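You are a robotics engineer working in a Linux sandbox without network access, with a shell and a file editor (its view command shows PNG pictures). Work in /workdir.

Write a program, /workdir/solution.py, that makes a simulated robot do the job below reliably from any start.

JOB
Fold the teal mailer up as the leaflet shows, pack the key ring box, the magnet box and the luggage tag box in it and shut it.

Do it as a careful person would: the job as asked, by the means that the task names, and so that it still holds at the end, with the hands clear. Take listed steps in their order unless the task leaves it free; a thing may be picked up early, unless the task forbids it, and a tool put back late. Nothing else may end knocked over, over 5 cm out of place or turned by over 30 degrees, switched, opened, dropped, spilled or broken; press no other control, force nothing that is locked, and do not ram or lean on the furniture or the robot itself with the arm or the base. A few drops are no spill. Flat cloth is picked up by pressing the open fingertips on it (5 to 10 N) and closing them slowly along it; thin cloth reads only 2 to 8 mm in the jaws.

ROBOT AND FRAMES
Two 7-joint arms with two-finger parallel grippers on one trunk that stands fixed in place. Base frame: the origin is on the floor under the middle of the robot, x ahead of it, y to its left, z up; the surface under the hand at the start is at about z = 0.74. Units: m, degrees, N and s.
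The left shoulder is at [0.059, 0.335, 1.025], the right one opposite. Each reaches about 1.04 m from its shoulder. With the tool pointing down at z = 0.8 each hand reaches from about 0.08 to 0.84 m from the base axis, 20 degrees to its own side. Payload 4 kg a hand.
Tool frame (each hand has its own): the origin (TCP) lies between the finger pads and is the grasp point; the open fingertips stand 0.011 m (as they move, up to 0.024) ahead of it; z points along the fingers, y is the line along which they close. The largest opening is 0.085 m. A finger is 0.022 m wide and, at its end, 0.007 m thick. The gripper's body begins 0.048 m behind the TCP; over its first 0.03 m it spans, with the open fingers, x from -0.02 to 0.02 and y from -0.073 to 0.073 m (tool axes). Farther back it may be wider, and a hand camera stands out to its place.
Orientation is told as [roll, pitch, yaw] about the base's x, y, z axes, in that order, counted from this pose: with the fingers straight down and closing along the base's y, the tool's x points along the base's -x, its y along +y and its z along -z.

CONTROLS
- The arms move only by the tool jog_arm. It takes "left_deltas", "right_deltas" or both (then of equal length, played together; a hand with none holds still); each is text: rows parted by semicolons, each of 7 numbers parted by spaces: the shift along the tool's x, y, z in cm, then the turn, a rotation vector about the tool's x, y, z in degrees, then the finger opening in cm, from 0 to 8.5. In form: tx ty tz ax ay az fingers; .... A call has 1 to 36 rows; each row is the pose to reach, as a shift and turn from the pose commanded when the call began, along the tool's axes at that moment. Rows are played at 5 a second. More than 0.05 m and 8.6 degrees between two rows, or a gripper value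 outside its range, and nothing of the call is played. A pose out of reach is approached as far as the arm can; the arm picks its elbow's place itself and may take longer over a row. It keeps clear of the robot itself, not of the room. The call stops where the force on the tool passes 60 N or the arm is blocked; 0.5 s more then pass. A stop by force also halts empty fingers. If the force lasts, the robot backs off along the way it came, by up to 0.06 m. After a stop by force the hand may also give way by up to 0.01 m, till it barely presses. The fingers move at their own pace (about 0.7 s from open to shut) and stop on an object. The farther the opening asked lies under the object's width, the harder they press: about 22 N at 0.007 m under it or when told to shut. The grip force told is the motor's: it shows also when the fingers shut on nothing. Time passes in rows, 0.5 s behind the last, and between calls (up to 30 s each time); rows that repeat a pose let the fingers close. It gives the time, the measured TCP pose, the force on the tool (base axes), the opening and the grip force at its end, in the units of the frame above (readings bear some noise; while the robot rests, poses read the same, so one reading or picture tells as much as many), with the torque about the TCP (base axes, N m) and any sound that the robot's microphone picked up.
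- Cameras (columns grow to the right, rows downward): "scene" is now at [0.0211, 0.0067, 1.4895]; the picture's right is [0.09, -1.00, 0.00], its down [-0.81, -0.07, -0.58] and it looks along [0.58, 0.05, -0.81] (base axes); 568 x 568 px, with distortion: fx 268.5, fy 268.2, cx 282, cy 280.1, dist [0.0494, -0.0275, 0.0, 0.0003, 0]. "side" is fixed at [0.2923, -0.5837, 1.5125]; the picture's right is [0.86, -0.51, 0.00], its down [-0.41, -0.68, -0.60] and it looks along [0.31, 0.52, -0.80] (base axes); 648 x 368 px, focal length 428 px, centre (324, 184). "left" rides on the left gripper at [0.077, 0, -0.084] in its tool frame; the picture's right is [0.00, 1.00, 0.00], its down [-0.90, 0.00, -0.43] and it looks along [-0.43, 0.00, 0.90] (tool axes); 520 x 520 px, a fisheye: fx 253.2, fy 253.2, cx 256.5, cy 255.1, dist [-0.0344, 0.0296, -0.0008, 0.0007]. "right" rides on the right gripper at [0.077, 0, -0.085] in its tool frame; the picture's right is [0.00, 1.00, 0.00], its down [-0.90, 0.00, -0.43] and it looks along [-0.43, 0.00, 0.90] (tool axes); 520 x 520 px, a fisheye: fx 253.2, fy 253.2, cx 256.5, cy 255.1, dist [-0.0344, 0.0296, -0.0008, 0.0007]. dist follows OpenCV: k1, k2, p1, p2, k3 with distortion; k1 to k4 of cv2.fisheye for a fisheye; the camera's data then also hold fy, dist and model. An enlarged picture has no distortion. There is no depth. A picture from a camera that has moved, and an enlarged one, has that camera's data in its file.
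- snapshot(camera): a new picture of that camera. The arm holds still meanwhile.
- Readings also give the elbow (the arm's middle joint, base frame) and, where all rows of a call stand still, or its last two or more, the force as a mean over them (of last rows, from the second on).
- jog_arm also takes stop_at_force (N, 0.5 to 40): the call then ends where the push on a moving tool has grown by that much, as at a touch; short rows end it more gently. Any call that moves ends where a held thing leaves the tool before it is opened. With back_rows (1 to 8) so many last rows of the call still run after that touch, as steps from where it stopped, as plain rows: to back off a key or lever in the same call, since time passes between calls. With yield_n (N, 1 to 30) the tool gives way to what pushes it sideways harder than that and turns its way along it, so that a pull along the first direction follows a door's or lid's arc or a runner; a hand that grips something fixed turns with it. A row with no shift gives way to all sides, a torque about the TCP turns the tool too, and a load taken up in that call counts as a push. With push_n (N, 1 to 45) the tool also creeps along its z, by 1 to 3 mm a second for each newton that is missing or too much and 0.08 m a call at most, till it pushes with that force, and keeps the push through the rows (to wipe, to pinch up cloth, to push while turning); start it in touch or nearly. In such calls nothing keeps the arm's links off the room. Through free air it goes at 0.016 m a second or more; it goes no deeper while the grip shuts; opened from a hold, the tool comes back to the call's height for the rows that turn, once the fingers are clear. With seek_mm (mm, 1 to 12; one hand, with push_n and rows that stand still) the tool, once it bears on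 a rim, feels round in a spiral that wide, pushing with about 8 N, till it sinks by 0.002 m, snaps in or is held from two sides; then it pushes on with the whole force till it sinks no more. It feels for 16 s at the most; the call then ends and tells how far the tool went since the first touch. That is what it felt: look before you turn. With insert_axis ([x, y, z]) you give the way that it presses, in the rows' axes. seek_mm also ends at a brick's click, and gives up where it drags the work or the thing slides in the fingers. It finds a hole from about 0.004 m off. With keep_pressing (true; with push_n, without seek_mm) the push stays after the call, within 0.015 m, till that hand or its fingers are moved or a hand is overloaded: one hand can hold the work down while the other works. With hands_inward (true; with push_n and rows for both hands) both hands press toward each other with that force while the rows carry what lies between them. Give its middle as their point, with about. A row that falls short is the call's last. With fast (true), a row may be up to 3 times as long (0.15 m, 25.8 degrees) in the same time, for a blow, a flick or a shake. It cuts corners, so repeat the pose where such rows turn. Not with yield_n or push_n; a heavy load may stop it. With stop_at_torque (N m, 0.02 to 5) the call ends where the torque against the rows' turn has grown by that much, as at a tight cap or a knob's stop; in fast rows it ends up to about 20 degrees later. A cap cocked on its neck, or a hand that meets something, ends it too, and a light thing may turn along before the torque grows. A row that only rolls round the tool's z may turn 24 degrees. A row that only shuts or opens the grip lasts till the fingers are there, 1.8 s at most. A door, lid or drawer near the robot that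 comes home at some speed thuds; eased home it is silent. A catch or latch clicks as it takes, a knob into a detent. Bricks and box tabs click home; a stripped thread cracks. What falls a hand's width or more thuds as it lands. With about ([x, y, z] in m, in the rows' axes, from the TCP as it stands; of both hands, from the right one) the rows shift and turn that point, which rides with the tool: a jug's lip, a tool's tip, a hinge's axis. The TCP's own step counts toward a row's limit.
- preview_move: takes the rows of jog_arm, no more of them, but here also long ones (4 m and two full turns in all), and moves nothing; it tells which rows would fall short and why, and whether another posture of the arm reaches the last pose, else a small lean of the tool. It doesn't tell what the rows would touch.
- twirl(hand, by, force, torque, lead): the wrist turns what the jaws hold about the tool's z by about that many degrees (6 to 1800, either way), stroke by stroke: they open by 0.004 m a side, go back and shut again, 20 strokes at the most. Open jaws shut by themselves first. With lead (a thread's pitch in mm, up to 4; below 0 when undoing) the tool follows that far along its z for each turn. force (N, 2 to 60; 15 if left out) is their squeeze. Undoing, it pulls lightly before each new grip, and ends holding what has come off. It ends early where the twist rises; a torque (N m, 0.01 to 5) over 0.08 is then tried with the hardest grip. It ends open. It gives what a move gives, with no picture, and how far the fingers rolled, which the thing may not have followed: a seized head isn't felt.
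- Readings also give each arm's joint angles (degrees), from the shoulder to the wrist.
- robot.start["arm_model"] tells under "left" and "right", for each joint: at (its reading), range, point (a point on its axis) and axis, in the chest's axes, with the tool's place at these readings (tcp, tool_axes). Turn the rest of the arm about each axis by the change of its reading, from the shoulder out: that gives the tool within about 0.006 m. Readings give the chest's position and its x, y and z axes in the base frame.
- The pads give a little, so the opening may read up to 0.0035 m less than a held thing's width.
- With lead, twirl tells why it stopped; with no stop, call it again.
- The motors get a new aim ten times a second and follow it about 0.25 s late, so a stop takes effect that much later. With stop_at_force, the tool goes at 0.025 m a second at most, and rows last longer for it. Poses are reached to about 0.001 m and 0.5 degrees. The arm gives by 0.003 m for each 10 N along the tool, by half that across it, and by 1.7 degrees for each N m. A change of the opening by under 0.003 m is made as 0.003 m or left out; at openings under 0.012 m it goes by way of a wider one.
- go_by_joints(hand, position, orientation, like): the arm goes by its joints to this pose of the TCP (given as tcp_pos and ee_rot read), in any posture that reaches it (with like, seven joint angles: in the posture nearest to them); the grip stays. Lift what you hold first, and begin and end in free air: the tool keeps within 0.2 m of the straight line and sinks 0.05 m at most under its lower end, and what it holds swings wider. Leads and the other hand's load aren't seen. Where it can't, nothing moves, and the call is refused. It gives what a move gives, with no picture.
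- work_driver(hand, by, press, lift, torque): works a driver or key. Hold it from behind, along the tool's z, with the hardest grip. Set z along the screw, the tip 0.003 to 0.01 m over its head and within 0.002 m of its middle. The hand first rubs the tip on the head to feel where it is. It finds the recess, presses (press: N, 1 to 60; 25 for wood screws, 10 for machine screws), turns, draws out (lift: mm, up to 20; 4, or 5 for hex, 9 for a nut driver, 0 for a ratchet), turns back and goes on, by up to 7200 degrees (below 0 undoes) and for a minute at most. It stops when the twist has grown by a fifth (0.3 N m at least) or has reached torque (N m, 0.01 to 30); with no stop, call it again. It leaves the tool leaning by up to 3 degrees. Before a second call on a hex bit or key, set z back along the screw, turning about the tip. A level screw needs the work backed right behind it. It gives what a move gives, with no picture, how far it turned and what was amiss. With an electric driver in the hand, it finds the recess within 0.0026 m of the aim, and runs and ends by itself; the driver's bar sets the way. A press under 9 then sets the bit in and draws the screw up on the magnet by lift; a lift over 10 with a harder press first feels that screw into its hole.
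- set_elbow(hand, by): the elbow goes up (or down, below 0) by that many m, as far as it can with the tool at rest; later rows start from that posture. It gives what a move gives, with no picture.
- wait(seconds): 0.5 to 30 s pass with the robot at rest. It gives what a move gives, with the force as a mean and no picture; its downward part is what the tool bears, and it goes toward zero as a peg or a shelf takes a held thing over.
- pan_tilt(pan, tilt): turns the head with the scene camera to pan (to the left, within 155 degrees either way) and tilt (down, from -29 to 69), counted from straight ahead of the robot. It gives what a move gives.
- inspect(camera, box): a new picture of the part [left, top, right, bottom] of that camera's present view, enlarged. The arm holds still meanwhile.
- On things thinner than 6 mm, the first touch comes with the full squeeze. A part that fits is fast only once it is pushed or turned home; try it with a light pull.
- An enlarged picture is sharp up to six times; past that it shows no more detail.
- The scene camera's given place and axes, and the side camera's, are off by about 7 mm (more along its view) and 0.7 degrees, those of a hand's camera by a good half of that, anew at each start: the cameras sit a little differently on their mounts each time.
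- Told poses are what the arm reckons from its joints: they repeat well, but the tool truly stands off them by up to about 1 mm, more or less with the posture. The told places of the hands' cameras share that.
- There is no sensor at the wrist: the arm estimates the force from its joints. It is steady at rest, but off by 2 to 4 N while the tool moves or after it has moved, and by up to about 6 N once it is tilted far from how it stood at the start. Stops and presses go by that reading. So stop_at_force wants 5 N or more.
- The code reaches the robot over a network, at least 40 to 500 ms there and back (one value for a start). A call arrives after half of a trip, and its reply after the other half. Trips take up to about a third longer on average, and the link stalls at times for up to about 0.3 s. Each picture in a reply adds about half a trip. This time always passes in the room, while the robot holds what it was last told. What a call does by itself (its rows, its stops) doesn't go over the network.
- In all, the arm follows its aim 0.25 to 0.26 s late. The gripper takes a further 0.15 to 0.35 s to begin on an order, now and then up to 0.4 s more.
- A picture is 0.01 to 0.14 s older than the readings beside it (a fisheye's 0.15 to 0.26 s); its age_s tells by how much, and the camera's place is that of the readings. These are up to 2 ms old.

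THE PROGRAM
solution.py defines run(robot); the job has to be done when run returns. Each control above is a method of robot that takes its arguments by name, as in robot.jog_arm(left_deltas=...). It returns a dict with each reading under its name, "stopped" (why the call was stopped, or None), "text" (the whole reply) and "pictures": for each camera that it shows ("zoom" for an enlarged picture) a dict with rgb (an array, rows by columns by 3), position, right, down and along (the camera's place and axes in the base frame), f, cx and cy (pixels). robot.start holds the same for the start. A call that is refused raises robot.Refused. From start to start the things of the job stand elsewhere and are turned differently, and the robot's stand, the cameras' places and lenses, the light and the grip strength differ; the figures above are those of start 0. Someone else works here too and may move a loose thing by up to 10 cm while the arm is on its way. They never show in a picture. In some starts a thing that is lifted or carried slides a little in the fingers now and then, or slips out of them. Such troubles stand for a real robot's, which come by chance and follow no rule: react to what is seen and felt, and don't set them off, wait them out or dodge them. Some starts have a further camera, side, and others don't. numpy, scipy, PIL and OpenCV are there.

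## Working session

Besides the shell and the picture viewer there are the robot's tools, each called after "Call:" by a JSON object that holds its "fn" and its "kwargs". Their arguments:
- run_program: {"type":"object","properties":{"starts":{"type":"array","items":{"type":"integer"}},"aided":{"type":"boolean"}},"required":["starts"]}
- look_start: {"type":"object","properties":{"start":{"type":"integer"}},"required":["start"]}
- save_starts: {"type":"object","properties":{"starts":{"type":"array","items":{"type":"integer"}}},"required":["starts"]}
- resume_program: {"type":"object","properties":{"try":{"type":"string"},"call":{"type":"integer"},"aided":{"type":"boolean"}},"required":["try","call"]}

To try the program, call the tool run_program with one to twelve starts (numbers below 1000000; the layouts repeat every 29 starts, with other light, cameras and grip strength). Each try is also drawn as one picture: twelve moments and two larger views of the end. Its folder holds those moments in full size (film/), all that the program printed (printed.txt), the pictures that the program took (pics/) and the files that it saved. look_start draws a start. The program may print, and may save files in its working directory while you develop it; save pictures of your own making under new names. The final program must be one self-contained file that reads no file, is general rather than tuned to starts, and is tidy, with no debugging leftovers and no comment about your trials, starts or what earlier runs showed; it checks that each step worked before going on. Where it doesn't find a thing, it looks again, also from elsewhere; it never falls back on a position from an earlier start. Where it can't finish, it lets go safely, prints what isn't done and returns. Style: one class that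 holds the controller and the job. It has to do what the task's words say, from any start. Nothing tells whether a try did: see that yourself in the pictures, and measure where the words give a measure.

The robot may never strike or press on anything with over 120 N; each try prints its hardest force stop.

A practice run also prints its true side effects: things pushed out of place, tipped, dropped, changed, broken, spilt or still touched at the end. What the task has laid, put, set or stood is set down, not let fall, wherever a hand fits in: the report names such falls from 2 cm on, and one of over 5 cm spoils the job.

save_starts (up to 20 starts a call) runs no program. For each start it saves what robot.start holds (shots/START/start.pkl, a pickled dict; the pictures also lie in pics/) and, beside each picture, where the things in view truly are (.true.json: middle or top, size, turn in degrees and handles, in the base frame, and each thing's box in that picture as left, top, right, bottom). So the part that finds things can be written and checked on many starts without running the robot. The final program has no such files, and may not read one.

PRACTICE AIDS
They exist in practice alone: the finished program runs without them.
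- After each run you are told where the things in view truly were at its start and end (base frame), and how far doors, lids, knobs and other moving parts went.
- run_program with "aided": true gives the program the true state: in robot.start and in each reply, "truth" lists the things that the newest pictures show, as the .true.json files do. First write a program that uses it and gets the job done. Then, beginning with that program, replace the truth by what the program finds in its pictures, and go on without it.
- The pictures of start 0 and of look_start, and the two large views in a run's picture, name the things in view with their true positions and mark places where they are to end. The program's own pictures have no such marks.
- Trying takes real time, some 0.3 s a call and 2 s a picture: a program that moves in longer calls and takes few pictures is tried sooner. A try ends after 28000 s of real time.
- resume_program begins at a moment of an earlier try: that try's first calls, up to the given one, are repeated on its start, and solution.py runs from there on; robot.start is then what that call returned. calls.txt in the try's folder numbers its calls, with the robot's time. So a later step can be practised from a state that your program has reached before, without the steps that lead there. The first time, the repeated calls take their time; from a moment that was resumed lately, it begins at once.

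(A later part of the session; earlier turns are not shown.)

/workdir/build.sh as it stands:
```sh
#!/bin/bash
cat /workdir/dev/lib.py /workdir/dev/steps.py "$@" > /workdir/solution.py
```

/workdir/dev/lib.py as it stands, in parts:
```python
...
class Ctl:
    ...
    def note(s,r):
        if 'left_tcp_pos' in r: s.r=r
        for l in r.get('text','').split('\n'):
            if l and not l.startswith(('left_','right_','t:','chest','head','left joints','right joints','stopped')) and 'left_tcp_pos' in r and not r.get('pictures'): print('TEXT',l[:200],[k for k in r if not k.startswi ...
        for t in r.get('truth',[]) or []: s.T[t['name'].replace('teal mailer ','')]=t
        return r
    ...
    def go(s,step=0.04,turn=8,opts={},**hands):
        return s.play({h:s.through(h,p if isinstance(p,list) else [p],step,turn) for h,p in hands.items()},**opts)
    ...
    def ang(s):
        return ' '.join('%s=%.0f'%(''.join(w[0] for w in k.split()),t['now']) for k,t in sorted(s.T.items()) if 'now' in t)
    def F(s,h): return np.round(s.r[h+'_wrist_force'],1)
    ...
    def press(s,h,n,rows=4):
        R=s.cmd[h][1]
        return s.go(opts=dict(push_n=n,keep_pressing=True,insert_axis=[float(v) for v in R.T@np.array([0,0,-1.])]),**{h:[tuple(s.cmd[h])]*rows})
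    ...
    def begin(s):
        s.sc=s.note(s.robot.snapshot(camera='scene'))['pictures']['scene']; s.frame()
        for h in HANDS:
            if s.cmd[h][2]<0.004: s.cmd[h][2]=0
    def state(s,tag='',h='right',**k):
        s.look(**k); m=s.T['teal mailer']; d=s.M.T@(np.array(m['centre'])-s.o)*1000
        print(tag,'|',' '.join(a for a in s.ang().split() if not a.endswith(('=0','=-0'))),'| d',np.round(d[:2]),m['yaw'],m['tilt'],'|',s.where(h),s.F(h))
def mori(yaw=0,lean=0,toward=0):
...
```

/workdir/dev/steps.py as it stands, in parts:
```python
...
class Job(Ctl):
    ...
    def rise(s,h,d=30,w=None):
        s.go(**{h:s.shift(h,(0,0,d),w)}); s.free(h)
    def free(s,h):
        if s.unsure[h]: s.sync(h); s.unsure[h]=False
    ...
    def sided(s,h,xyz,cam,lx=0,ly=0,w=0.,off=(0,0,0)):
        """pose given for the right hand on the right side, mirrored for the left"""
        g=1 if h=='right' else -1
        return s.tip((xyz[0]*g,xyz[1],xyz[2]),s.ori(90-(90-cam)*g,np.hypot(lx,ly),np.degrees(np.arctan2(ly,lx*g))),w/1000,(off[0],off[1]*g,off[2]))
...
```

```bash
cd /workdir && cat dev/steps.py && for f in dev/e9.py dev/e1*.py; do echo "## $f"; cat $f; done
```

```text
def sin(d): return np.sin(np.radians(d))
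def cos(d): return np.cos(np.radians(d))
OTHER={'left':'right','right':'left'}
class Job(Ctl):
    def relook(s):
        s.look(); s.frame()
    def rise(s,h,d=30,w=None):
        s.go(**{h:s.shift(h,(0,0,d),w)}); s.free(h)
    def free(s,h):
        if s.unsure[h]: s.sync(h); s.unsure[h]=False
    def slide(s,h,goal,yaw=-90,cam=90,at=(0,0),lean=(0,0),w=0.07):
        for k in range(3):
            s.relook(); now=np.degrees(np.arctan2(s.M[1,0],s.M[0,0])); d=np.r_[goal,0.74]-s.o; a=(yaw-now+180)%360-180
            if np.linalg.norm(d)<0.006 and abs(a)<2: break
            R=s.ori(cam,*lean)
            if k==0:
                s.go(**{h:s.tip((*at,90),R,w)}); s.hold(h,at,R,n=15,w=w)
            p,R,_=s.cmd[h]; n=int(max(np.linalg.norm(d)/0.008,abs(a)/3))+2
            rows=[(s.o+d*t+Rz(a*t)@(p-s.o),Rz(a*t)@R,w) for t in np.linspace(0,1,n+1)[1:]]
            s.play({h:rows},push_n=15,keep_pressing=True,insert_axis=s.axis(h,(0,0,-1)))
        if k: s.rise(h,60)
        s.relook()
    def carry(s,h,name,to,turn):
        t=s.T[name]; p=np.array(t['centre']); a=(t['yaw']+90)%180-90
        def pose(xy,z,a,w): return (np.array([xy[0],xy[1],z+tiplen(w)]),Rz(a+180+90)@R0,w)
        cur=np.degrees(np.arctan2(*s.cmd[h][1][1::-1,0])); a=cur-90+(a-cur+90+90)%180-90
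        b=a+(turn-a+90)%180-90; wd=t['size'][0]
        s.go(**{h:[pose(p,0.84,a,0.085),pose(p,0.752,a,0.085)]})
        z=0.744
        s.go(**{h:[pose(p,z,a,wd+0.012)]*3+[pose(p,z,a,wd-0.006)]*5}); print('grip',s.r[h+'_opening'],s.r[h+'_finger_force'])
        s.go(step=0.03,**{h:[pose(p,0.80,a,wd-0.006),pose(to,0.80,b,wd-0.006),pose(to,z+0.01,b,wd-0.006),pose(to,z+0.0005,b,wd-0.006)]})
        s.go(**{h:[pose(to,z+0.0005,b,wd+0.015)]*4}); s.rise(h,100)
    def hinge(s,origin,turn,w,f):
        L=Rz(turn)
        def pose(y,z,yaw=0,roll=0,lean=0,finger=0,up=0):
            q=np.array([*origin,0])+L@np.array([finger*(w/2+3),y,z])
            return s.tip(q,s.M@L@Rz(yaw*f)@Rx(lean)@Ry(roll*f)@mori(90),w/1000,(11,finger*(w/2+3),-up))
        def local(h,finger=0,up=0):
            return L.T@(s.where(h,(11,finger*(w/2+3),-up))-[*origin,0])
        return pose,local,L
    def lift(s,h,origin,turn,r,f=1,w=30,N=7,H=9):
        pose,local,L=s.hinge(origin,turn,w,f); roll=np.degrees(np.arcsin(H/(w+12)))
        s.go(**{h:[pose(-r-10,50,-4,finger=-f),pose(-r-7,6,-4,finger=-f)]})
        s.go(step=0.002,opts=dict(stop_at_force=5),**{h:pose(-r-7,-5,-4,finger=-f)})
        z0=local(h)[2]
        def push(rows): 
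            s.go(opts=dict(push_n=N,keep_pressing=True,insert_axis=s.axis(h,L[:,1])),**{h:rows})
        s.go(step=0.002,**{h:pose(-r-1,z0,-4,finger=-f)})
        push([tuple(s.cmd[h])]*6)
        y=local(h,-f)[1]
        push([pose(y,z0+H*t,-4,roll*t,finger=-f) for t in np.linspace(0,1,7)[1:]])
        y=local(h,-f)[1]
        push([pose(y,z0+H,-4+8*t,roll,finger=-f) for t in np.linspace(0,1,5)[1:]])
        return pose,local,roll
    def arc(s,pose,r,th,lean,up,inside=0,**k):
        """edge on the finger's face (or the tip on the panel's face)"""
        if th+lean>90: r,up=r-up,0
        r-=inside
        return pose(-r*cos(th)-1.5*sin(th),1.5+r*sin(th)-1.5*cos(th),lean=lean,up=up,**k)
    def raise_(s,h,origin,turn,r,to,f=1,w=30,N=7,H=9,lean=lambda th:30,span=20):
        pose,local,roll=s.lift(h,origin,turn,r,f,w,N,H)
        th0=np.degrees((H-2)/r); rows=[]
        dy=local(h,f,H-2)[1]+r*cos(th0)+1.5*sin(th0); print('dy',round(dy,1))
        pose=s.hinge(np.array(origin)+(Rz(turn)@[0,dy,0])[:2],turn,w,f)[0]
        for t in np.linspace(0,1,11)[1:]:
            rows.append(s.arc(pose,r,th0+span*t,lean(th0+span*t)*t,H-2+(12-H+2)*t,0,yaw=4*(1-t),roll=roll*(1-t),finger=f))
        rows+=[s.arc(pose,r,th,lean(th),12,0) for th in np.linspace(th0+span,to,int((to-th0-span)/4)+2)[1:]]
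        return pose,rows
    def drag(s,h,goal,yaw=-90,n=15):
        for k in range(3):
            s.relook(); now=np.degrees(np.arctan2(s.M[1,0],s.M[0,0])); d=np.r_[goal,0.74]-s.o; a=(yaw-now+180)%360-180
            if np.linalg.norm(d)<0.008 and abs(a)<2.5: break
            p,R,w=s.cmd[h]; m=int(max(np.linalg.norm(d)/0.008,abs(a)/3))+2
            rows=[(s.o+d*t+Rz(a*t)@(p-s.o),Rz(a*t)@R,w) for t in np.linspace(0,1,m+1)[1:]]
            s.play({h:rows},push_n=n,keep_pressing=True,insert_axis=s.axis(h,(0,0,-1)))
    def crease(s):
        RL=s.ori(90,30,180)
        s.go(left=s.tip((-20,83,50),RL),right=[s.tip((200,-60,120),s.ori(90),0.04),s.tip((0,-140,80),s.ori(90),0.04)])
        s.hold('left',(-20,83),RL,n=30); s.relook()
        pose,rows=s.raise_('right',(0,51.5),0,166.2,68,f=1,w=40,N=6,H=12,lean=lambda th:np.clip((th-10)/3,0,15))
        s.go(right=rows); s.state('back creased')
        s.go(right=rows[::-1][:14]+[s.tip((0,-150,60),s.ori(90),0.04)]); s.free('right')
        s.rise('left',50)
        s.go(left=[s.tip((-20,40,100),RL),s.tip((-15,0,60),RL)])
        s.hold('left',(-15,0),RL,n=35); s.relook()
        pose,rows=s.raise_('right',(0,-51.5),0,63.2,80,f=1,w=40,N=8,H=9,lean=lambda th:8)
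        s.go(right=rows); s.state('front creased')
        s.go(right=s.tip((0,-135,50),s.ori(90),0.04)); s.free('right'); s.rise('left',60)
    def overfold(s):
        RL=s.ori(180,15,180)
        s.go(left=[s.tip((-100,0,110),s.ori(135,20,180),0.07),s.tip((-172,0,60),RL,0.07)])
        s.hold('left',(-172,0),RL,n=35,w=0.07); s.relook(); s.state('held')
        s.go(right=[s.tip((100,-100,160),s.ori(90),0.0),s.tip((120,100,180),s.ori(180),0.),s.tip((30,200,160),s.ori(-110),0.),s.tip((-30,275,125),s.ori(-90),0.)])
        pose,_,_=s.hinge((-30,51.5),180,0,1); lean=lambda th:np.clip((th-20)/4,0,25)
        rows=[s.arc(pose,218.8,th,lean(th),15) for th in range(14,123,4)]
        s.go(right=[s.arc(pose,224,14,0,15)]+rows[:4]); s.state('up'); print(s.q('right'))
        s.go(right=rows[4:]); s.state('up')
        down=[s.arc(pose,r,122,25,0) for r in (190,55)]
        over=[s.arc(pose,55,th,25-(th-122)*0.4,0) for th in range(122,159,4)]
        s.go(right=down,step=0.015); s.go(right=over,step=0.004); s.state('over')
        s.note(s.robot.wait(seconds=5)); s.state('held')
        s.note(s.robot.wait(seconds=5)); s.state('held')
        s.go(right=over[::-2]+down[::-1]+rows[:12:-1]+[s.tip((-30,140,235),s.ori(-90))],step=0.02); s.state('rel'); s.relook()
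        s.go(right=[s.tip((150,140,260),s.ori(-90)),s.tip((150,-60,220),s.ori(-90)),s.tip((-35,-130,90),s.ori(-90))])
        def pose(y,z,lean=0,up=0): return s.tip((-35,-51.5+y,z),s.M@Rx(lean)@mori(-90),0,(-11,0,-up))
        rows=[s.arc(pose,63.2,th,6,10) for th in range(22,159,4)]
        s.go(right=[s.arc(pose,70,22,6,10)]+rows[:22],step=0.01); s.state('up')
        s.go(right=rows[22:],step=0.004); s.state('over')
        s.note(s.robot.wait(seconds=5)); s.state('held')
        s.note(s.robot.wait(seconds=5)); s.state('held')
        s.go(right=rows[:8:-2]+[s.tip((-35,-130,90),s.ori(-90))],step=0.02); s.state('rel')
    def sided(s,h,xyz,cam,lx=0,ly=0,w=0.,off=(0,0,0)):
        """pose given for the right hand on the right side, mirrored for the left"""
        g=1 if h=='right' else -1
        return s.tip((xyz[0]*g,xyz[1],xyz[2]),s.ori(90-(90-cam)*g,np.hypot(lx,ly),np.degrees(np.arctan2(ly,lx*g))),w/1000,(off[0],off[1]*g,off[2]))
    def earpose(s,h,t,e):
        k=np.array({1:[(0,190,50,0),(45,200,48,-10),(90,235,38,-16),(130,260,28,-20),(170,270,22,-22)],
                   -1:[(0,170,35,0),(90,190,22,0),(130,230,22,3),(170,262,20,3)]}[t],float)
        cam,lx,ly=[np.interp(e,k[:,0],k[:,i]) for i in (1,2,3)]
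        c=np.array([(a,b,0) for a in(-11,11) for b in(-6.3,6.3)]+[(a,b,-8) for a in(-8,8) for b in(-13,13)])@mori(cam,np.hypot(lx,ly),np.degrees(np.arctan2(ly,lx))).T
        a=max(e,0); d=np.array([cos(a),-t*sin(a),0]); n=np.array([sin(a),t*cos(a),0])
        p=np.array([95,51.5*t,0])+31*d+(1.5-(c@n).min())*n; p[2]=7-c[:,2].min()
        if e<0: p+=[-46.5*(1-cos(e))*0.8,-t*46.5*sin(e),0]
        return s.sided(h,p,cam,lx,ly)
    def floorhold(s,o):
        s.go(**{o:[s.sided(o,(150,-30,150),230,13,0),s.sided(o,(26,-8,110),270,10,-6),s.sided(o,(26,-8,12),270,10,-6)]})
        s.go(step=0.002,opts=dict(stop_at_force=8),**{o:s.sided(o,(26,-8,-5),270,10,-6)}); s.press(o,30)
    def leave(s,o):
        s.go(**{o:[s.sided(o,(26,-8,110),270,10,-6),s.sided(o,(190,-30,160),230,13,0)]}); s.free(o)
    def ears(s,h):
        for t in (1,-1):
            s.relook()
            rows=[s.earpose(h,t,e) for e in range(-60,157,6)]
            up=lambda p,z:(p[0]+[0,0,z/1000],p[1],p[2])
            out=lambda p,x:(p[0]+s.M@[x/1000*(1 if h=='right' else -1),t*0.01,0.03],p[1],p[2])
            s.go(**{h:[up(out(rows[0],70),80),out(rows[0],40),rows[0]]})
            s.go(step=0.008,**{h:rows}); s.note(s.robot.wait(seconds=6)); s.state('held',h)
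            s.go(step=0.012,**{h:rows[:19:-1]+[s.sided(h,(170,0,40),200,40,0)]}); s.state('rel',h)
    def sidecrease(s,h):
        g=1 if h=='right' else -1
        s.relook()
        s.go(**{h:s.sided(h,(245,0,80),180,0,0,40)})
        pose,rows=s.raise_(h,(98.2*g,0),90*g,129.8,88,f=g,w=40,N=6,H=12,lean=lambda th:20)
        s.go(**{h:rows}); s.state('up',h)
        s.go(**{h:[s.sided(h,(240,0,130),180,10,0,40)]}); s.free(h); s.state('rel',h)
    def roll(s,h):
        s.relook(); w=60
        def pose(x,z,lean,w=w,face=6.3,up=0): return s.sided(h,(x,-6,z),270,lean,-4,w,(0,w/2+face,-up))
        rise=[pose(98.2+(129.8-(a+20>90)*10)*cos(a)+1.5*sin(a),1.5+(129.8-(a+20>90)*10)*sin(a),20,up=10*(a+20<=90),face=9) for a in range(22,91,4)]
        s.go(**{h:[pose(240,130,20),pose(235,50,20,up=10)]+rise}); s.state('upright',h)
        top=[pose(98.2+54*cos(a)+2*sin(a),64.6+54*sin(a)-2*cos(a),20-(a-90)/18) for a in range(90,181,6)]
        s.go(step=0.01,**{h:top}); s.state('top',h)
        s.leave(OTHER[h])
        down=[]
        for a in range(0,91,6):
            r=42; x=91.4-r*cos(a)-1.5*sin(a); z=64.6-r*sin(a)+1.5*cos(a)
            down.append(pose(x,z,max(0,15-a/2),w=100.5-x,face=0))
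        for i in (0,8): s.go(step=0.01,**{h:down[i:i+8]}); s.state('down',h); print(s.r[h+'_opening'])
        p=s.sided(h,(94.8,-6,24),270,0,-4,10)
        r=s.go(**{h:[(p[0],p[1],0.002)]*5}); print(r['text'][-400:] if 'click' in r['text'] else 'no click',r[h+'_opening']); s.state('pinched',h)
        s.go(**{h:[(p[0],p[1],0.03)]*4}); s.state('open',h)
        s.go(**{h:[s.sided(h,(94.8,-6,110),270,0,-4,30),s.sided(h,(190,-30,160),230,13,0)]}); s.state('out',h)
## dev/e9.py
def run(robot):
    c=Job(robot); c.begin()
    c.carry('right','magnet box',(0.45,-0.52),0)
    c.slide('left',(0.40,-0.12)); c.state('slid')
    c.crease(); c.overfold(); c.drag('left',(0.48,0)); c.rise('left',100); c.state('moved')
## dev/e1.py
import pickle
def run(robot):
    c=Ctl(robot)
    cam=robot.start['pictures']['scene']
    p=np.array([0.45,-0.1,0.95]); mid=p+np.array([0,0.07,0])
    d=mid-cam['position']; d[1]=0; d/=np.linalg.norm(d)
    z=np.array([0,-1.,0]); out=[]
    c.go(right=(np.array([0.35,-0.45,0.95]),R0,0.085))
    for x,w in [(-d,0.085),(-d,0.0),(np.cross(d,z),0.0)]:
        R=np.stack([x,np.cross(z,x),z],1)
        c.go(left=[(p,R,w)]*5)
        r=robot.inspect(camera='scene',box=[215,195,365,345])
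        out.append((c.meas('left'),r['pictures']['zoom']))
    pickle.dump(out,open('out.pkl','wb'))
## dev/e10.py
def run(robot):
    c=Job(robot); c.begin(); c.cmd['left'][2]=0.07
    c.go(left=c.sided('left',(172,0,140),90,0,0),right=c.sided('right',(170,-130,140),220,0,0))
    c.go(left=c.sided('left',(172,0,160),170,10,0))
    c.ears('right'); c.state('done')
## dev/e11.py
def run(robot):
    c=Job(robot); c.begin()
    c.leave('left'); c.floorhold('right'); c.ears('left'); c.sidecrease('left'); c.roll('left')
## dev/e12.py
def run(robot):
    c=Job(robot); c.begin()
    c.floorhold('left'); c.sidecrease('right'); c.roll('right')
    c.note(robot.wait(seconds=10)); c.state('end')
    c.go(right=c.sided('right',(40,-20,130),270,0,-10,30)); c.note(robot.snapshot(camera='right'))
    c.go(right=c.sided('right',(230,-40,130),230,10,0,30)); c.look(size=110)
## dev/e13.py
def run(robot):
    c=Job(robot); c.begin()
    for h in ('right','left'):
        P=lambda z:c.sided(h,(95,-6,z),270,0,-4,0)
        c.go(**{h:[P(110),P(74)]}); c.go(step=0.002,opts=dict(stop_at_force=6),**{h:P(55)}); c.state('touch',h)
        for n in (12,25,40):
            c.press(h,n,rows=8); c.state('press %d'%n,h)
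        c.rise(h,50); c.go(**{h:c.sided(h,(230,-40,130),230,10,0,30)}); c.state('off',h,size=110)
```

```bash
cd /workdir && ls runs | tail -8; ls runs/030_start8 runs/030_start8/pics | head -40; cat runs/030_start8/printed.txt; cat last.sh; cat mont.py; cat dev/geo.py; cat dev/cam.py
```

```text
023_start8
024_start8
025_start8
026_start8
027_start8
028_start8
029_start8
030_start8
runs/030_start8:
calls.txt
film
film.png
pics
printed.txt
solution.py

runs/030_start8/pics:
270_zoom.json
270_zoom.png
271_scene.json
271_scene.png
274_zoom.json
274_zoom.png
276_zoom.json
276_zoom.png
278_zoom.json
278_zoom.png
280_zoom.json
280_zoom.png
283_zoom.json
283_zoom.png
286_zoom.json
286_zoom.png
288_zoom.json
288_zoom.png
290_zoom.json
290_zoom.png
293_zoom.json
293_zoom.png
296_zoom.json
296_zoom.png
touch | bw=83 fw=84 lbe=89 lfe=89 liw=102 low=90 lwt=77 rbe=90 rfe=90 riw=109 rlw=-1 row=90 rwt=70 | d [0. 0.] -91.0 0 | [94.7 -6.5 68.4] [-0.6 -0.1  0.1]
press 12 | bw=83 fw=84 lbe=89 lfe=89 liw=102 low=90 lwt=77 rbe=90 rfe=90 riw=109 rlw=-1 row=90 rwt=70 | d [0. 0.] -91.0 0 | [94.1 -7.  67.8] [-3.1 -1.7 12.6]
press 25 | bw=83 fw=84 lbe=89 lfe=89 liw=102 low=90 lwt=77 rbe=91 rfe=91 riw=109 rlw=-1 row=90 rwt=70 | d [0. 0.] -91.0 0 | [93.7 -6.9 67.6] [-6.7 -4.2 26.3]
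press 40 | bw=83 fw=84 lbe=89 lfe=89 liw=102 low=90 lwt=77 rbe=91 rfe=91 riw=108 rlw=-1 row=90 rwt=70 | d [0. 0.] -91.0 0 | [93.4 -6.5 67.6] [-9.2 -6.9 40.3]
off | bw=83 fw=84 lbe=89 lfe=89 liw=102 low=90 lwt=77 rbe=90 rfe=90 riw=109 rlw=-1 row=90 rwt=70 tf=1 | d [0. 0.] -91.0 0 | [229.5 -40.1 130.6] [ 0.2 -0.1 -0.2]
TEXT heard: click ['stopped', 'text', 't', 'chest position', 'chest axes', 'head pan, tilt', 'heard', 'stopped in row 7 (left hand)', 'truth', 'pictures']
touch | bw=87 fw=88 lbe=89 lfe=89 liw=98 low=90 lwt=81 rbe=90 rfe=90 riw=109 rlw=-1 row=90 rwt=70 tf=1 | d [0. 0.] -91.0 0 | [-94.8  -6.   67.1] [-0.1  0.   0.6]
press 12 | bw=88 fw=88 lbe=90 lfe=90 liw=93 low=90 lwt=87 rbe=90 rfe=90 riw=109 rlw=-1 row=90 rwt=70 tf=1 | d [0. 0.] -91.0 0 | [-94.   -6.1  66.1] [-2.   0.7 12. ]
press 25 | bw=88 fw=88 lbe=90 lfe=90 liw=85 low=90 lwt=94 rbe=90 rfe=90 riw=109 rlw=-1 row=90 rwt=70 tf=1 | d [0. 0.] -91.0 0 | [-93.9  -5.9  65.2] [-4.2  2.3 25.8]
press 40 | bw=88 fw=88 lbe=90 lfe=90 liw=85 low=90 lwt=94 rbe=90 rfe=90 riw=109 rlw=-1 row=90 rwt=70 tf=1 | d [0. 0.] -91.0 0 | [-93.8  -5.8  65.1] [-6.6  4.9 39.5]
off | bw=88 fw=88 lbe=89 lfe=89 liw=85 low=90 lwt=94 rbe=90 rfe=90 riw=108 rlw=-1 row=90 rwt=70 tf=1 | d [-1. -0.] -91.0 0 | [-229.5  -40.2  130.6] [-0.3 -0.5 -0.3]
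#!/bin/bash
ls -d /workdir/runs/* | tail -${1:-1} | head -1
import sys
from PIL import Image, ImageDraw
def mont(files,out,cols=3,size=560):
    rows=(len(files)+cols-1)//cols
    W=Image.new('RGB',(cols*size,rows*size))
    for i,f in enumerate(files):
        im=Image.open(f).convert('RGB'); im.thumbnail((size,size)) if max(im.size)>size else None
        if max(im.size)<size:
            s=size/max(im.size); im=im.resize((int(im.size[0]*s),int(im.size[1]*s)),Image.LANCZOS)
        ImageDraw.Draw(im).text((3,3),f.split('/')[-1],fill=(255,255,0))
        W.paste(im,((i%cols)*size,(i//cols)*size))
    W.save(out)
if __name__=='__main__':
    mont(sys.argv[3:],'m.png',int(sys.argv[1]),int(sys.argv[2]))
"""offline helpers: arm kinematics, mailer model, gripper clearance"""
import numpy as np, pickle
from scipy.spatial.transform import Rotation as Rot
from lib import *
import cv2
PT=np.array([[.06,.33,-.1284],[.06,.3354,0],[.06,.3417,.2104],[.06,.3353,.4208],[.06,.329,.6292],[.06,.3288,.7351],[.06,.3286,.9025]])
AX=np.array([[0,0,-1.],[0,1,0],[0,0,1],[0,1,0],[0,0,1],[0,1,0],[0,0,1]])
LO=np.array([-175,-126,-175,2,-175,-117,-175.]); HI=np.array([175,126,175,145,175,117,175.])
def fk(h,q):
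    sg=1 if h=='left' else -1
    R=np.eye(3); t=np.array([0,0,1.0249]); P=[];A=[]
    for p,a,x in zip(PT*[1,sg,1],AX*[1,1,sg],np.radians(q)):
        P.append(R@p+t); A.append(R@a)
        K=np.array([[0,-a[2],a[1]],[a[2],0,-a[0]],[-a[1],a[0],0]]); E=np.eye(3)+np.sin(x)*K+(1-np.cos(x))*K@K
        t=t+R@(p-E@p); R=R@E
    return R@np.array([.06,.3286*sg,1.0446])+t,R@np.diag([-1.,-1,1]),np.array(P),np.array(A)
def ik(h,p,R,q0,it=60):
    q=np.array(q0,float)
    for k in range(it):
        t,Q,P,A=fk(h,q); e=np.r_[p-t,0.3*Rot.from_matrix(R@Q.T).as_rotvec()]
        if np.linalg.norm(e)<2e-4: break
        J=np.vstack([np.cross(A,t-P).T,0.3*A.T])
        W=np.ones(7)
        for _ in range(2):
            Jw=J*W; d=W*(Jw.T@np.linalg.solve(Jw@Jw.T+1e-4*np.eye(6),e)); d=np.degrees(d)
            W=np.where(((q>HI-4)&(d>0))|((q<LO+4)&(d<0)),0.03,W)
        d*=min(1,15/np.abs(d).max()); q=np.clip(q+d,LO+1,HI-1)
    return q,np.linalg.norm(e)
READY=[-22,18,-35,98,11,68,-15]
# panels: name -> (parent, pivot, axis, polygon), flat coordinates in mm
def panels():
    P={'floor':(None,None,None,[(-98.2,-51.5),(98.2,-51.5),(98.2,51.5),(-98.2,51.5)]),
     'fw':('floor',(0,-51.5),(-1,0),[(-95,-51.5),(-95,-114.7),(-11,-114.7),(-8,-107),(0,-103.7),(8,-107),(11,-114.7),(95,-114.7),(95,-51.5)]),
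     'bw':('floor',(0,51.5),(1,0),[(-95,51.5),(95,51.5),(95,114.5),(-95,114.5)]),
     'l':('bw',(0,114.5),(1,0),[(-87,114.5),(87,114.5),(87,214.3),(-87,214.3)]),
     'tf':('l',(0,214.3),(1,0),[(-82,214.3),(82,214.3),(82,251),(76,264.5),(63,270.3),(-63,270.3),(-76,264.5),(-82,251)])}
    for n,s in (('r',1),('l',-1)):
        m=lambda pts:[(s*x,y) for x,y in pts]
        ear=[(95,54),(138,54),(141.5,57.5),(141.5,97),(118,110.5),(95,112.5)]
        P[n+'be']=('bw',(95*s,0),(0,-s),m(ear)); P[n+'fe']=('fw',(95*s,0),(0,-s),m([(x,-y) for x,y in ear]))
        P[n+'lw']=('l',(87*s,0),(0,-s),m([(87,117.5),(100,120.5),(114,129),(127,141.5),(140,158),(140,188),(87,207.5)]))
        P[n+'ow']=('floor',(98.2*s,0),(0,-s),m([(98.2,-52.5),(161.3,-52.5),(161.3,52.5),(98.2,52.5)]))
        P[n+'wt']=(n+'ow',(161.3*s,0),(0,-s),m([(161.3,-48.5),(168.1,-48.5),(168.1,48.5),(161.3,48.5)]))
        P[n+'iw']=(n+'wt',(168.1*s,0),(0,-s),m([(168.1,-48.3),(228,-45.3),(228,-11),(231,-9),(231,9),(228,11),(228,45.3),(168.1,48.3)]))
    return P
PAN=panels()
def frames(ang):
    F={}
    for n,(par,piv,ax,_) in PAN.items():
        if par is None: F[n]=(np.eye(3),np.zeros(3)); continue
        R,t=F[par]; E=rv([*ax,0],ang.get(n,0)); p=np.array([*piv,1.5]); F[n]=(R@E,t+R@(p-E@p))
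    return F
SAMP={}
for n,(_,_,_,poly) in PAN.items():
    c=np.array(poly,np.float32); pts=[]
    for a,b in zip(c,np.roll(c,-1,0)): pts+=list(np.linspace(a,b,int(np.linalg.norm(b-a)/2)+2))
    pts+=[(x,y) for x in np.arange(c[:,0].min(),c[:,0].max(),4) for y in np.arange(c[:,1].min(),c[:,1].max(),4) if cv2.pointPolygonTest(c,(float(x),float(y)),False)>0]
    SAMP[n]=np.c_[np.array(pts),np.full(len(pts),1.5)]
def cloud(ang):
    F=frames(ang); return {n:SAMP[n]@F[n][0].T+F[n][1] for n in PAN}
def parts(w):
    """boxes (name, centre, half, rot) in the tool frame, mm"""
    tz=tiplen(w/1000)*1000; h=w/2; B=[]; I=np.eye(3)
    def link(n,a,b,hx,ht):
        a=np.array([0,*a]);b=np.array([0,*b]); d=b-a; L=np.linalg.norm(d); z=d/L
        B.append((n,(a+b)/2,np.array([hx,ht,L/2+ht*0.7]),np.stack([[1,0,0],np.cross(z,[1,0,0]),z],1)))
    f=w/85
    for s in (1,-1):
        B.append(('pad',np.array([0,s*(h+3),tz-19]),np.array([11,3,19]),I))
        B.append(('sup',np.array([0,s*(h+9.5),tz-24]),np.array([8,3.5,17]),I))
        link('lnk',(s*(h+7.5),tz-44),(s*13,-79),18,6)
        link('fol',(s*(h+10),tz-44),(s*(h+26),tz-51),13,6)
        link('cpl',(s*(h+26),tz-51),(s*(57+6*f),-68-23*f),13,6.5)
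        link('drv',(s*(57+6*f),-68-23*f),(s*31,-86),8,8)
    B.append(('palm',np.array([0,0,-66]),np.array([13,24,15]),I))
    B.append(('palm',np.array([0,0,-93]),np.array([13,43,15]),I))
    B.append(('block',np.array([-43.5,0,-104]),np.array([12,14,18.5]),I))
    B.append(('cam',np.array([82,0,-103]),np.array([13,13,13]),Ry(-25)))
    B.append(('stalk',np.array([54,0,-118]),np.array([20,5,5]),Ry(-25)))
    B.append(('vis',np.array([55,0,-157]),np.array([23,46,13]),I))
    return B
def sdf(pts,w):
    """pts in the tool frame -> dict part -> distances"""
    D={}
    for n,c,hf,R in parts(w):
        q=np.abs((pts-c)@R)-hf; d=np.linalg.norm(np.maximum(q,0),axis=1)+np.minimum(q.max(1),0)
        D[n]=np.minimum(D.get(n,1e9),d)
    q=np.stack([np.hypot(pts[:,0],pts[:,1])-39,np.abs(pts[:,2]+230)-124],1)
    D['base']=np.linalg.norm(np.maximum(q,0),axis=1)+np.minimum(q.max(1),0)
    return D
def hull(w):
    pts=[]
    g=np.array([(a,b,c) for a in(-1,0,1) for b in(-1,0,1) for c in(-1,-.5,0,.5,1)])
    for n,c,hf,R in parts(w): pts+=list(c+(g*hf)@R.T)
    pts+=[(39*np.cos(a),39*np.sin(a),z) for a in np.arange(0,6.28,.4) for z in np.arange(-106,-350,-15)]
    return np.array(pts)
def clear(pose,ang,lim=6,other=None):
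    """pose = (tcp in mailer mm, R, w mm); returns near pairs"""
    p,R,w=pose; out={}
    for n,pts in cloud(ang).items():
        for k,d in sdf((pts-p)@R,w).items():
            if d.min()-1.5<lim: out[k+':'+n]=round(float(d.min()-1.5),1)
    z=(hull(w)@R.T+p)[:,2].min()
    if z<lim: out['table']=round(float(z),1)
    if other is not None:
        pts=hull(other[2])@other[1].T+other[0]
        d=min(v.min() for v in sdf((pts-p)@R,w).values())
        if d<30: out['hand']=round(float(d),1)
    return out
def mori(yaw=0,lean=0,toward=0):
    x=np.array([np.cos(np.radians(yaw)),np.sin(np.radians(yaw)),0]); z=np.array([0,0,-1.]); t=np.radians(toward)
    return rv([-np.sin(t),np.cos(t),0],lean)@np.stack([x,np.cross(z,x),z],1)
def mtip(xyz,R,w=0.,off=(0,0,0)): return (np.array(xyz,float)-R@(np.array([0,0,tiplen(w/1000)*1000])+off),R,w)
def reach(h,poses,o=(0.45,0),q0=READY):
    M=Rz(-90); q=np.array(q0,float); out=[]
    cur=fk(h,q)[:2]
    for p,R,w in poses:
        P=np.array([*o,0.74])+M@p/1000; Q=M@R
        v=Rot.from_matrix(cur[1].T@Q).as_rotvec(); n=int(max(np.linalg.norm(v)/0.25,np.linalg.norm(P-cur[0])/0.08))+1
        for k in range(1,n+1): q,e=ik(h,cur[0]+(P-cur[0])*k/n,cur[1]@Rot.from_rotvec(v*k/n).as_matrix(),q)
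        cur=(P,Q); out.append((np.round(q).astype(int),round(e*1000,1)))
    return out
import numpy as np, json, cv2
from PIL import Image
def load(p):
    c=json.load(open(p.replace('.png','.json'))); c['rgb']=np.array(Image.open(p).convert('RGB')); return c
def project(c,P):
    P=np.asarray(P,float); d=P-np.array(c['position'])
    x=d@np.array(c['right']); y=d@np.array(c['down']); z=d@np.array(c['along'])
    k=c.get('dist')
    if c.get('model')=='fisheye':
        r=np.hypot(x,y)+1e-12; th=np.arctan2(r,z); t2=th*th
        s=th*(1+k[0]*t2+k[1]*t2**2+k[2]*t2**3+k[3]*t2**4)/r; a=x*s;b=y*s
    else:
        a=x/z;b=y/z
        if k is not None:
            r2=a*a+b*b; s=1+k[0]*r2+k[1]*r2**2+k[4]*r2**3
            a,b=a*s+2*k[2]*a*b+k[3]*(r2+2*a*a), b*s+k[2]*(r2+2*b*b)+2*k[3]*a*b
    return np.stack([c['cx']+c['f']*a,c['cy']+c.get('fy',c['f'])*b],-1)
def ortho(c,o,yaw,xr,yr,z,res):
    xs=np.arange(xr[0],xr[1],res); ys=np.arange(yr[1],yr[0],-res)
    X,Y=np.meshgrid(xs,ys); cs,sn=np.cos(yaw),np.sin(yaw)
    P=np.stack([o[0]+cs*X-sn*Y,o[1]+sn*X+cs*Y,np.full_like(X,z)],-1)
    uv=project(c,P).astype(np.float32)
    return cv2.remap(c['rgb'],uv[...,0],uv[...,1],cv2.INTER_CUBIC)
```

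View /workdir/start0/pics/000_scene.png

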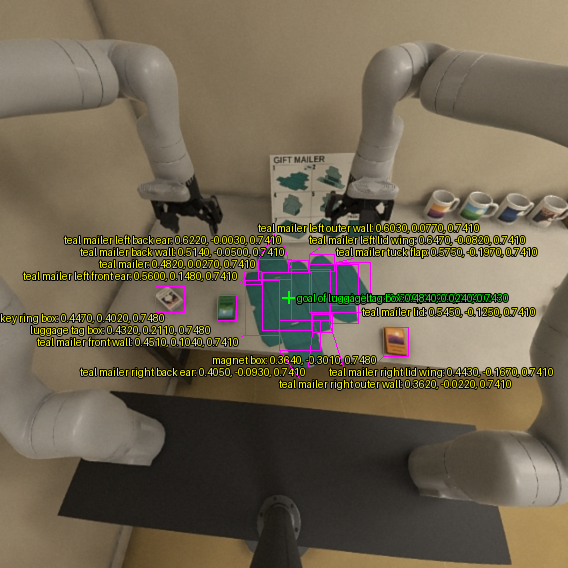

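```bash
cd /workdir && python3 mont.py 2 600 runs/030_start8/pics/283_zoom.png runs/030_start8/pics/296_zoom.png; cat runs/029_start8/printed.txt; tail -40 runs/029_start8/calls.txt | cut -c1-150
```

```text
dy -0.4
up | bw=83 fw=84 lbe=89 lfe=89 liw=102 low=90 lwt=77 rbe=96 rfe=100 riw=6 rlw=-1 row=84 rwt=7 | d [0. 0.] -91.0 0 | [109.6  -1.3 117.7] [ 0.6 -0.5  0.1]
rel | bw=83 fw=84 lbe=89 lfe=89 liw=102 low=90 lwt=77 rbe=96 rfe=100 riw=1 rlw=-1 row=84 rwt=7 | d [0. 0.] -91.0 0 | [235.5  -0.8 130.9] [0.6 0.4 0.2]
upright | bw=83 fw=84 lbe=89 lfe=89 liw=102 low=90 lwt=77 rbe=96 rfe=100 riw=4 rlw=-1 row=86 rwt=5 | d [0. 0.] -91.0 0 | [136.7  -4.7 107.2] [ 0.2 -1.4  0.1]
top | bw=83 fw=84 lbe=89 lfe=89 liw=102 low=90 lwt=77 rbe=98 rfe=100 riw=12 rlw=-1 row=91 rwt=80 | d [0. 0.] -91.0 0 | [79.4 -5.2 56.7] [-0.1 -0.8  1.2]
down | bw=83 fw=84 lbe=89 lfe=89 liw=102 low=90 lwt=77 rbe=96 rfe=97 riw=42 rlw=-1 row=91 rwt=89 | d [0. 0.] -91.0 0 | [79.6 -4.6 37.5] [-0.9 -1.4  1.2]
0.0405
down | bw=83 fw=84 lbe=89 lfe=89 liw=102 low=90 lwt=77 rbe=90 rfe=90 riw=99 rlw=-1 row=90 rwt=73 | d [ 3. -1.] -91.0 0 | [95.2 -5.2 23.1] [ 0.2 -0.2  0.3]
0.0153
no click 0.0092
pinched | bw=83 fw=84 lbe=89 lfe=89 liw=102 low=90 lwt=77 rbe=90 rfe=90 riw=110 rlw=-1 row=90 rwt=70 | d [-1. -0.] -91.0 0 | [94.5 -5.3 23.1] [ 0.6  0.5 -1.3]
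open | bw=83 fw=84 lbe=89 lfe=89 liw=102 low=90 lwt=77 rbe=90 rfe=90 riw=109 rlw=-1 row=90 rwt=70 | d [0. 0.] -91.0 0 | [94.5 -5.4 23.8] [ 0.8  0.6 -2.4]
out | bw=83 fw=84 lbe=89 lfe=89 liw=102 low=90 lwt=77 rbe=90 rfe=90 riw=109 rlw=-1 row=90 rwt=70 | d [0. 0.] -91.0 0 | [188.7 -29.8 160.1] [-0.2 -1.4 -0.9]
end | bw=83 fw=84 lbe=89 lfe=89 liw=102 low=90 lwt=77 rbe=90 rfe=90 riw=109 rlw=-1 row=90 rwt=70 | d [0. 0.] -91.0 0 | [188.7 -29.6 159.7] [ 0.  -1.3 -1.1]
187 365.1 s jog_arm
188 365.2 s inspect
189 365.4 s snapshot
190 369.0 s jog_arm
191 371.3 s jog_arm
192 372.7 s jog_arm
193 372.8 s inspect
194 374.9 s jog_arm
195 376.0 s jog_arm
196 377.9 s jog_arm
197 380.0 s jog_arm
198 381.8 s jog_arm
199 383.6 s jog_arm
200 385.0 s jog_arm
201 390.9 s jog_arm
202 391.0 s inspect
203 392.5 s jog_arm
204 392.6 s inspect
205 392.7 s inspect
206 400.0 s jog_arm
207 400.1 s inspect
208 403.9 s jog_arm
209 404.0 s inspect
210 406.6 s jog_arm
211 408.8 s jog_arm
212 408.9 s inspect
213 411.6 s jog_arm
214 411.7 s inspect
215 413.4 s jog_arm
216 413.5 s inspect
217 416.1 s jog_arm
218 416.1 s inspect
219 418.6 s jog_arm
220 418.7 s inspect
221 429.3 s wait
222 429.4 s inspect
223 431.4 s jog_arm
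224 431.4 s snapshot
225 433.3 s jog_arm
226 433.4 s inspect
```

View /workdir/m.png

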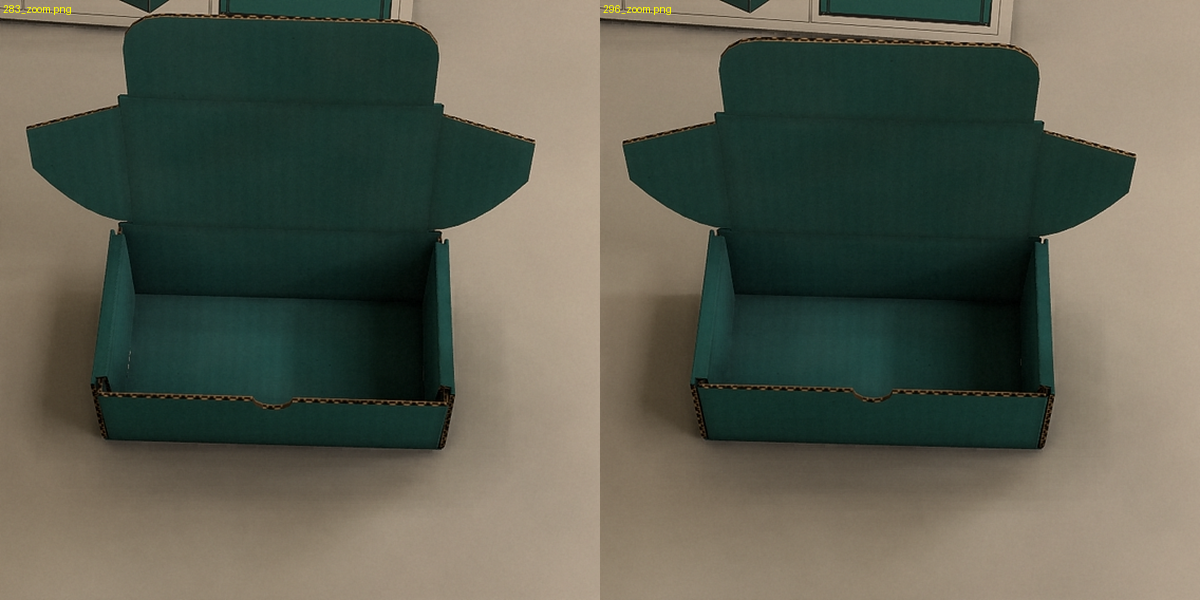

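```bash
cd /workdir && sed -i "s/return ' '.join('%s=%.0f'%/return ' '.join(('%s=%.'+str(getattr(s,'dec',0))+'f')%/" dev/lib.py && sed -i "s/if not a.endswith(('=0','=-0'))/if abs(float(a.split('=')[1]))>1.4/" dev/lib.py && cat > dev/e14.py <<'E'
def run(robot):
    c=Job(robot); c.begin(); c.dec=1; h='right'
    P=lambda z,w,x=94.8:c.sided(h,(x,-6,z),270,0,-4,w)
    c.state('start',h); print({k:v for k,v in c.T['right inner wall'].items()})
    c.go(**{h:[P(110,30),P(12,30)]})
    c.go(**{h:[P(10,14)]*4}); c.state('near',h); print(c.r[h+'_opening'])
    p=P(10,10)
    c.go(**{h:[(p[0],p[1],0.0)]*6}); c.state('pinch',h); print(c.r[h+'_opening'],c.r[h+'_finger_force'])
    c.press(h,15,rows=8); c.state('pressed',h); print(c.r[h+'_opening'],c.r[h+'_finger_force'])
    p=c.cmd[h]
    c.go(**{h:[(p[0],p[1],0.03)]*5}); c.state('open',h)
    c.go(**{h:[P(110,30)]}); c.free(h); c.go(right=c.sided('right',(20,-30,130),180,0,-10,30)); c.note(robot.snapshot(camera='right'))
E
./build.sh dev/e14.py
```

```text
(no output)
```

Call:
{"fn": "resume_program", "kwargs": {"try": "029_start8", "call": 226, "aided": true}}

```text
start 8: the program ran to its end; ended at 449 s after 14 calls; force stops 0; side effects: none; picture: runs/031_start8/film.png
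truly, at the start (base frame, m): teal mailer middle [0.459, 0.048, 0.741], turned -89.0 degrees; key ring box middle [0.623, 0.255, 0.748], turned -148.0 degrees; teal mailer inside top [0.463, 0.048, 0.743], turned -89.0 degrees; magnet box middle [0.521, -0.246, 0.748], turned -138.0 degrees; luggage tag box middle [0.626, 0.408, 0.748], turned 128.0 degrees; teal mailer right back ear middle [0.543, -0.068, 0.741], turned to 0.0 degrees (shut 90.0, open 0.0); teal mailer right wall top middle [0.462, -0.117, 0.741], turned to -0.0 degrees (shut 90.0, open 0.0); teal mailer right outer wall middle [0.461, -0.082, 0.741], turned to -0.0 degrees (shut 90.0, open 0.0); teal mailer right inner wall middle [0.463, -0.151, 0.741], turned to -0.0 degrees (shut 90.0, open 0.0); teal mailer right lid wing middle [0.625, -0.059, 0.741], turned to 0.0 degrees (shut 90.0, open 0.0); teal mailer back wall middle [0.542, 0.049, 0.741], turned to -0.0 degrees (shut 90.0, open 0.0); teal mailer right front ear middle [0.38, -0.071, 0.741], turned to -0.0 degrees (shut 90.0, open 0.0); teal mailer lid middle [0.623, 0.051, 0.741], turned to -0.0 degrees (shut 90.0, open 0.0); teal mailer front wall middle [0.376, 0.046, 0.741], turned to 0.0 degrees (shut 90.0, open 0.0); teal mailer left inner wall middle [0.455, 0.247, 0.741], turned to -0.0 degrees (shut 90.0, open 0.0); teal mailer tuck flap middle [0.701, 0.052, 0.741], turned to -0.0 degrees (shut 90.0, open 0.0)
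truly, at the end (base frame, m): teal mailer middle [0.48, 0.005, 0.741], turned -91.0 degrees; key ring box middle [0.623, 0.255, 0.748], turned -148.0 degrees; teal mailer inside top [0.484, 0.005, 0.743], turned -91.0 degrees; magnet box middle [0.449, -0.52, 0.748], turned 180.0 degrees; luggage tag box middle [0.626, 0.408, 0.748], turned 128.0 degrees; teal mailer lid middle [0.544, 0.004, 0.854], turned to 0.4 degrees (shut 90.0, open 0.0); teal mailer tuck flap middle [0.552, 0.004, 0.931], turned to 1.1 degrees (shut 90.0, open 0.0); teal mailer right wall top middle [0.478, -0.09, 0.806], turned to 71.9 degrees (shut 90.0, open 0.0); teal mailer front wall middle [0.425, 0.006, 0.773], turned to 83.5 degrees (shut 90.0, open 0.0); teal mailer left lid wing middle [0.546, 0.114, 0.854], turned to -0.5 degrees (shut 90.0, open 0.0); teal mailer right lid wing middle [0.543, -0.106, 0.854], turned to -1.0 degrees (shut 90.0, open 0.0); teal mailer right front ear middle [0.446, -0.09, 0.774], turned to 89.5 degrees (shut 90.0, open 0.0); teal mailer right inner wall middle [0.478, -0.086, 0.776], turned to 107.1 degrees (shut 90.0, open 0.0); teal mailer left wall top middle [0.481, 0.1, 0.805], turned to 77.3 degrees (shut 90.0, open 0.0); teal mailer right outer wall middle [0.478, -0.093, 0.773], turned to 89.8 degrees (shut 90.0, open 0.0); teal mailer back wall middle [0.535, 0.004, 0.773], turned to 83.4 degrees (shut 90.0, open 0.0)
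truly, parts that move: teal mailer right back ear turns from 90 (shut) to 0 (open) degrees: 0 at the start, 0 to 89.5 on the way, 89.5 at the end; teal mailer right wall top turns from 90 (shut) to 0 (open) degrees: -0 at the start, -0 to 71.9 on the way, 71.9 at the end; teal mailer right outer wall turns from 90 (shut) to 0 (open) degrees: -0 at the start, -0 to 90 on the way, 89.8 at the end; teal mailer right inner wall turns from 90 (shut) to 0 (open) degrees: -0 at the start, -0 to 110 on the way, 107.1 at the end; teal mailer right lid wing turns from 90 (shut) to 0 (open) degrees: 0 at the start, -1 to 0 on the way, -1 at the end; teal mailer back wall turns from 90 (shut) to 0 (open) degrees: -0 at the start, -0 to 83.4 on the way, 83.4 at the end; teal mailer right front ear turns from 90 (shut) to 0 (open) degrees: -0 at the start, -0 to 89.5 on the way, 89.5 at the end; teal mailer lid turns from 90 (shut) to 0 (open) degrees: -0 at the start, -0 to 0.4 on the way, 0.4 at the end
start | lbe=89.4 lfe=89.4 liw=101.9 low=89.6 lwt=77.3 rfe=89.5 riw=109.2 row=89.8 rwt=69.6 | d [0. 0.] -91.0 0 | [230.1 -39.8 129.7] [-0.6 -1.5 -0.5]
{'name': 'teal mailer right inner wall', 'centre': [0.478, -0.088, 0.776], 'handles': [[0.478, -0.088, 0.753]], 'moves': 'turns', 'axis': [-1.0, 0.02, 0.0], 'pivot': [0.478, -0.089, 0.807], 'now': 109.2, 'shut_open': [90.0, 0.0]}
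near | bw=83.4 fw=83.5 lbe=89.4 lfe=89.4 liw=101.9 low=89.6 lwt=77.3 rbe=89.5 rfe=89.5 riw=109.2 row=89.8 rwt=69.6 | d [0. 0.] -91.0 0 | [94.6 -6.5  9.8] [ 0.4 -0.2 -1. ]
0.0139
pinch | bw=83.4 fw=83.5 lbe=89.4 lfe=89.4 liw=101.9 low=89.6 lwt=77.3 rbe=89.5 rfe=89.5 riw=110.0 row=90.0 rwt=70.1 | d [-1. -1.] -91.0 0 | [94.6 -6.5  9.8] [ 0.3 -0.2 -0.5]
0.0092 35.6
pressed | bw=83.4 fw=83.5 lbe=89.4 lfe=89.4 liw=101.9 low=89.6 lwt=77.3 rbe=89.5 rfe=89.5 riw=109.6 row=90.0 rwt=70.5 | d [-1. -0.] -91.0 0 | [94.1 -6.   9.7] [-3.4 -3.9 16.8]
0.0092 35.4
open | bw=83.4 fw=83.5 lbe=89.4 lfe=89.4 liw=101.9 low=89.6 lwt=77.3 rbe=89.5 rfe=89.5 riw=107.1 row=89.8 rwt=71.9 | d [-2. -0.] -91.0 0 | [95.  -5.9  3.3] [1.2 0.9 1.1]
```

```bash
cd /workdir && cat > dev/e14.py <<'E'
def run(robot):
    c=Job(robot); c.begin(); c.dec=1; h='right'
    P=lambda z,w,x=94.8:c.sided(h,(x,-6,z),270,0,-4,w)
    c.state('start',h)
    c.go(**{h:[P(24,10)]*5}); c.state('near',h); print(c.r[h+'_opening'],c.r[h+'_finger_force'])
    c.go(step=0.003,**{h:[P(7,10)]}); c.state('slid',h); print(c.r[h+'_opening'],c.r[h+'_finger_force'])
    c.go(**{h:[P(7,16)]*4}); c.state('open',h)
    c.go(**{h:[P(7,24),P(80,24)]}); c.state('out',h)
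    c.go(**{h:[P(80,0)]*3+[P(73,0)]}); c.go(step=0.002,opts=dict(stop_at_force=6),**{h:P(55,0)}); c.state('touch',h)
    for n in (12,25):
        c.press(h,n,rows=8); c.state('press %d'%n,h)
    c.rise(h,50); c.go(**{h:c.sided(h,(230,-40,130),230,10,0,30)}); c.state('off',h,size=110)
E
./build.sh dev/e14.py
```

```text
(no output)
```

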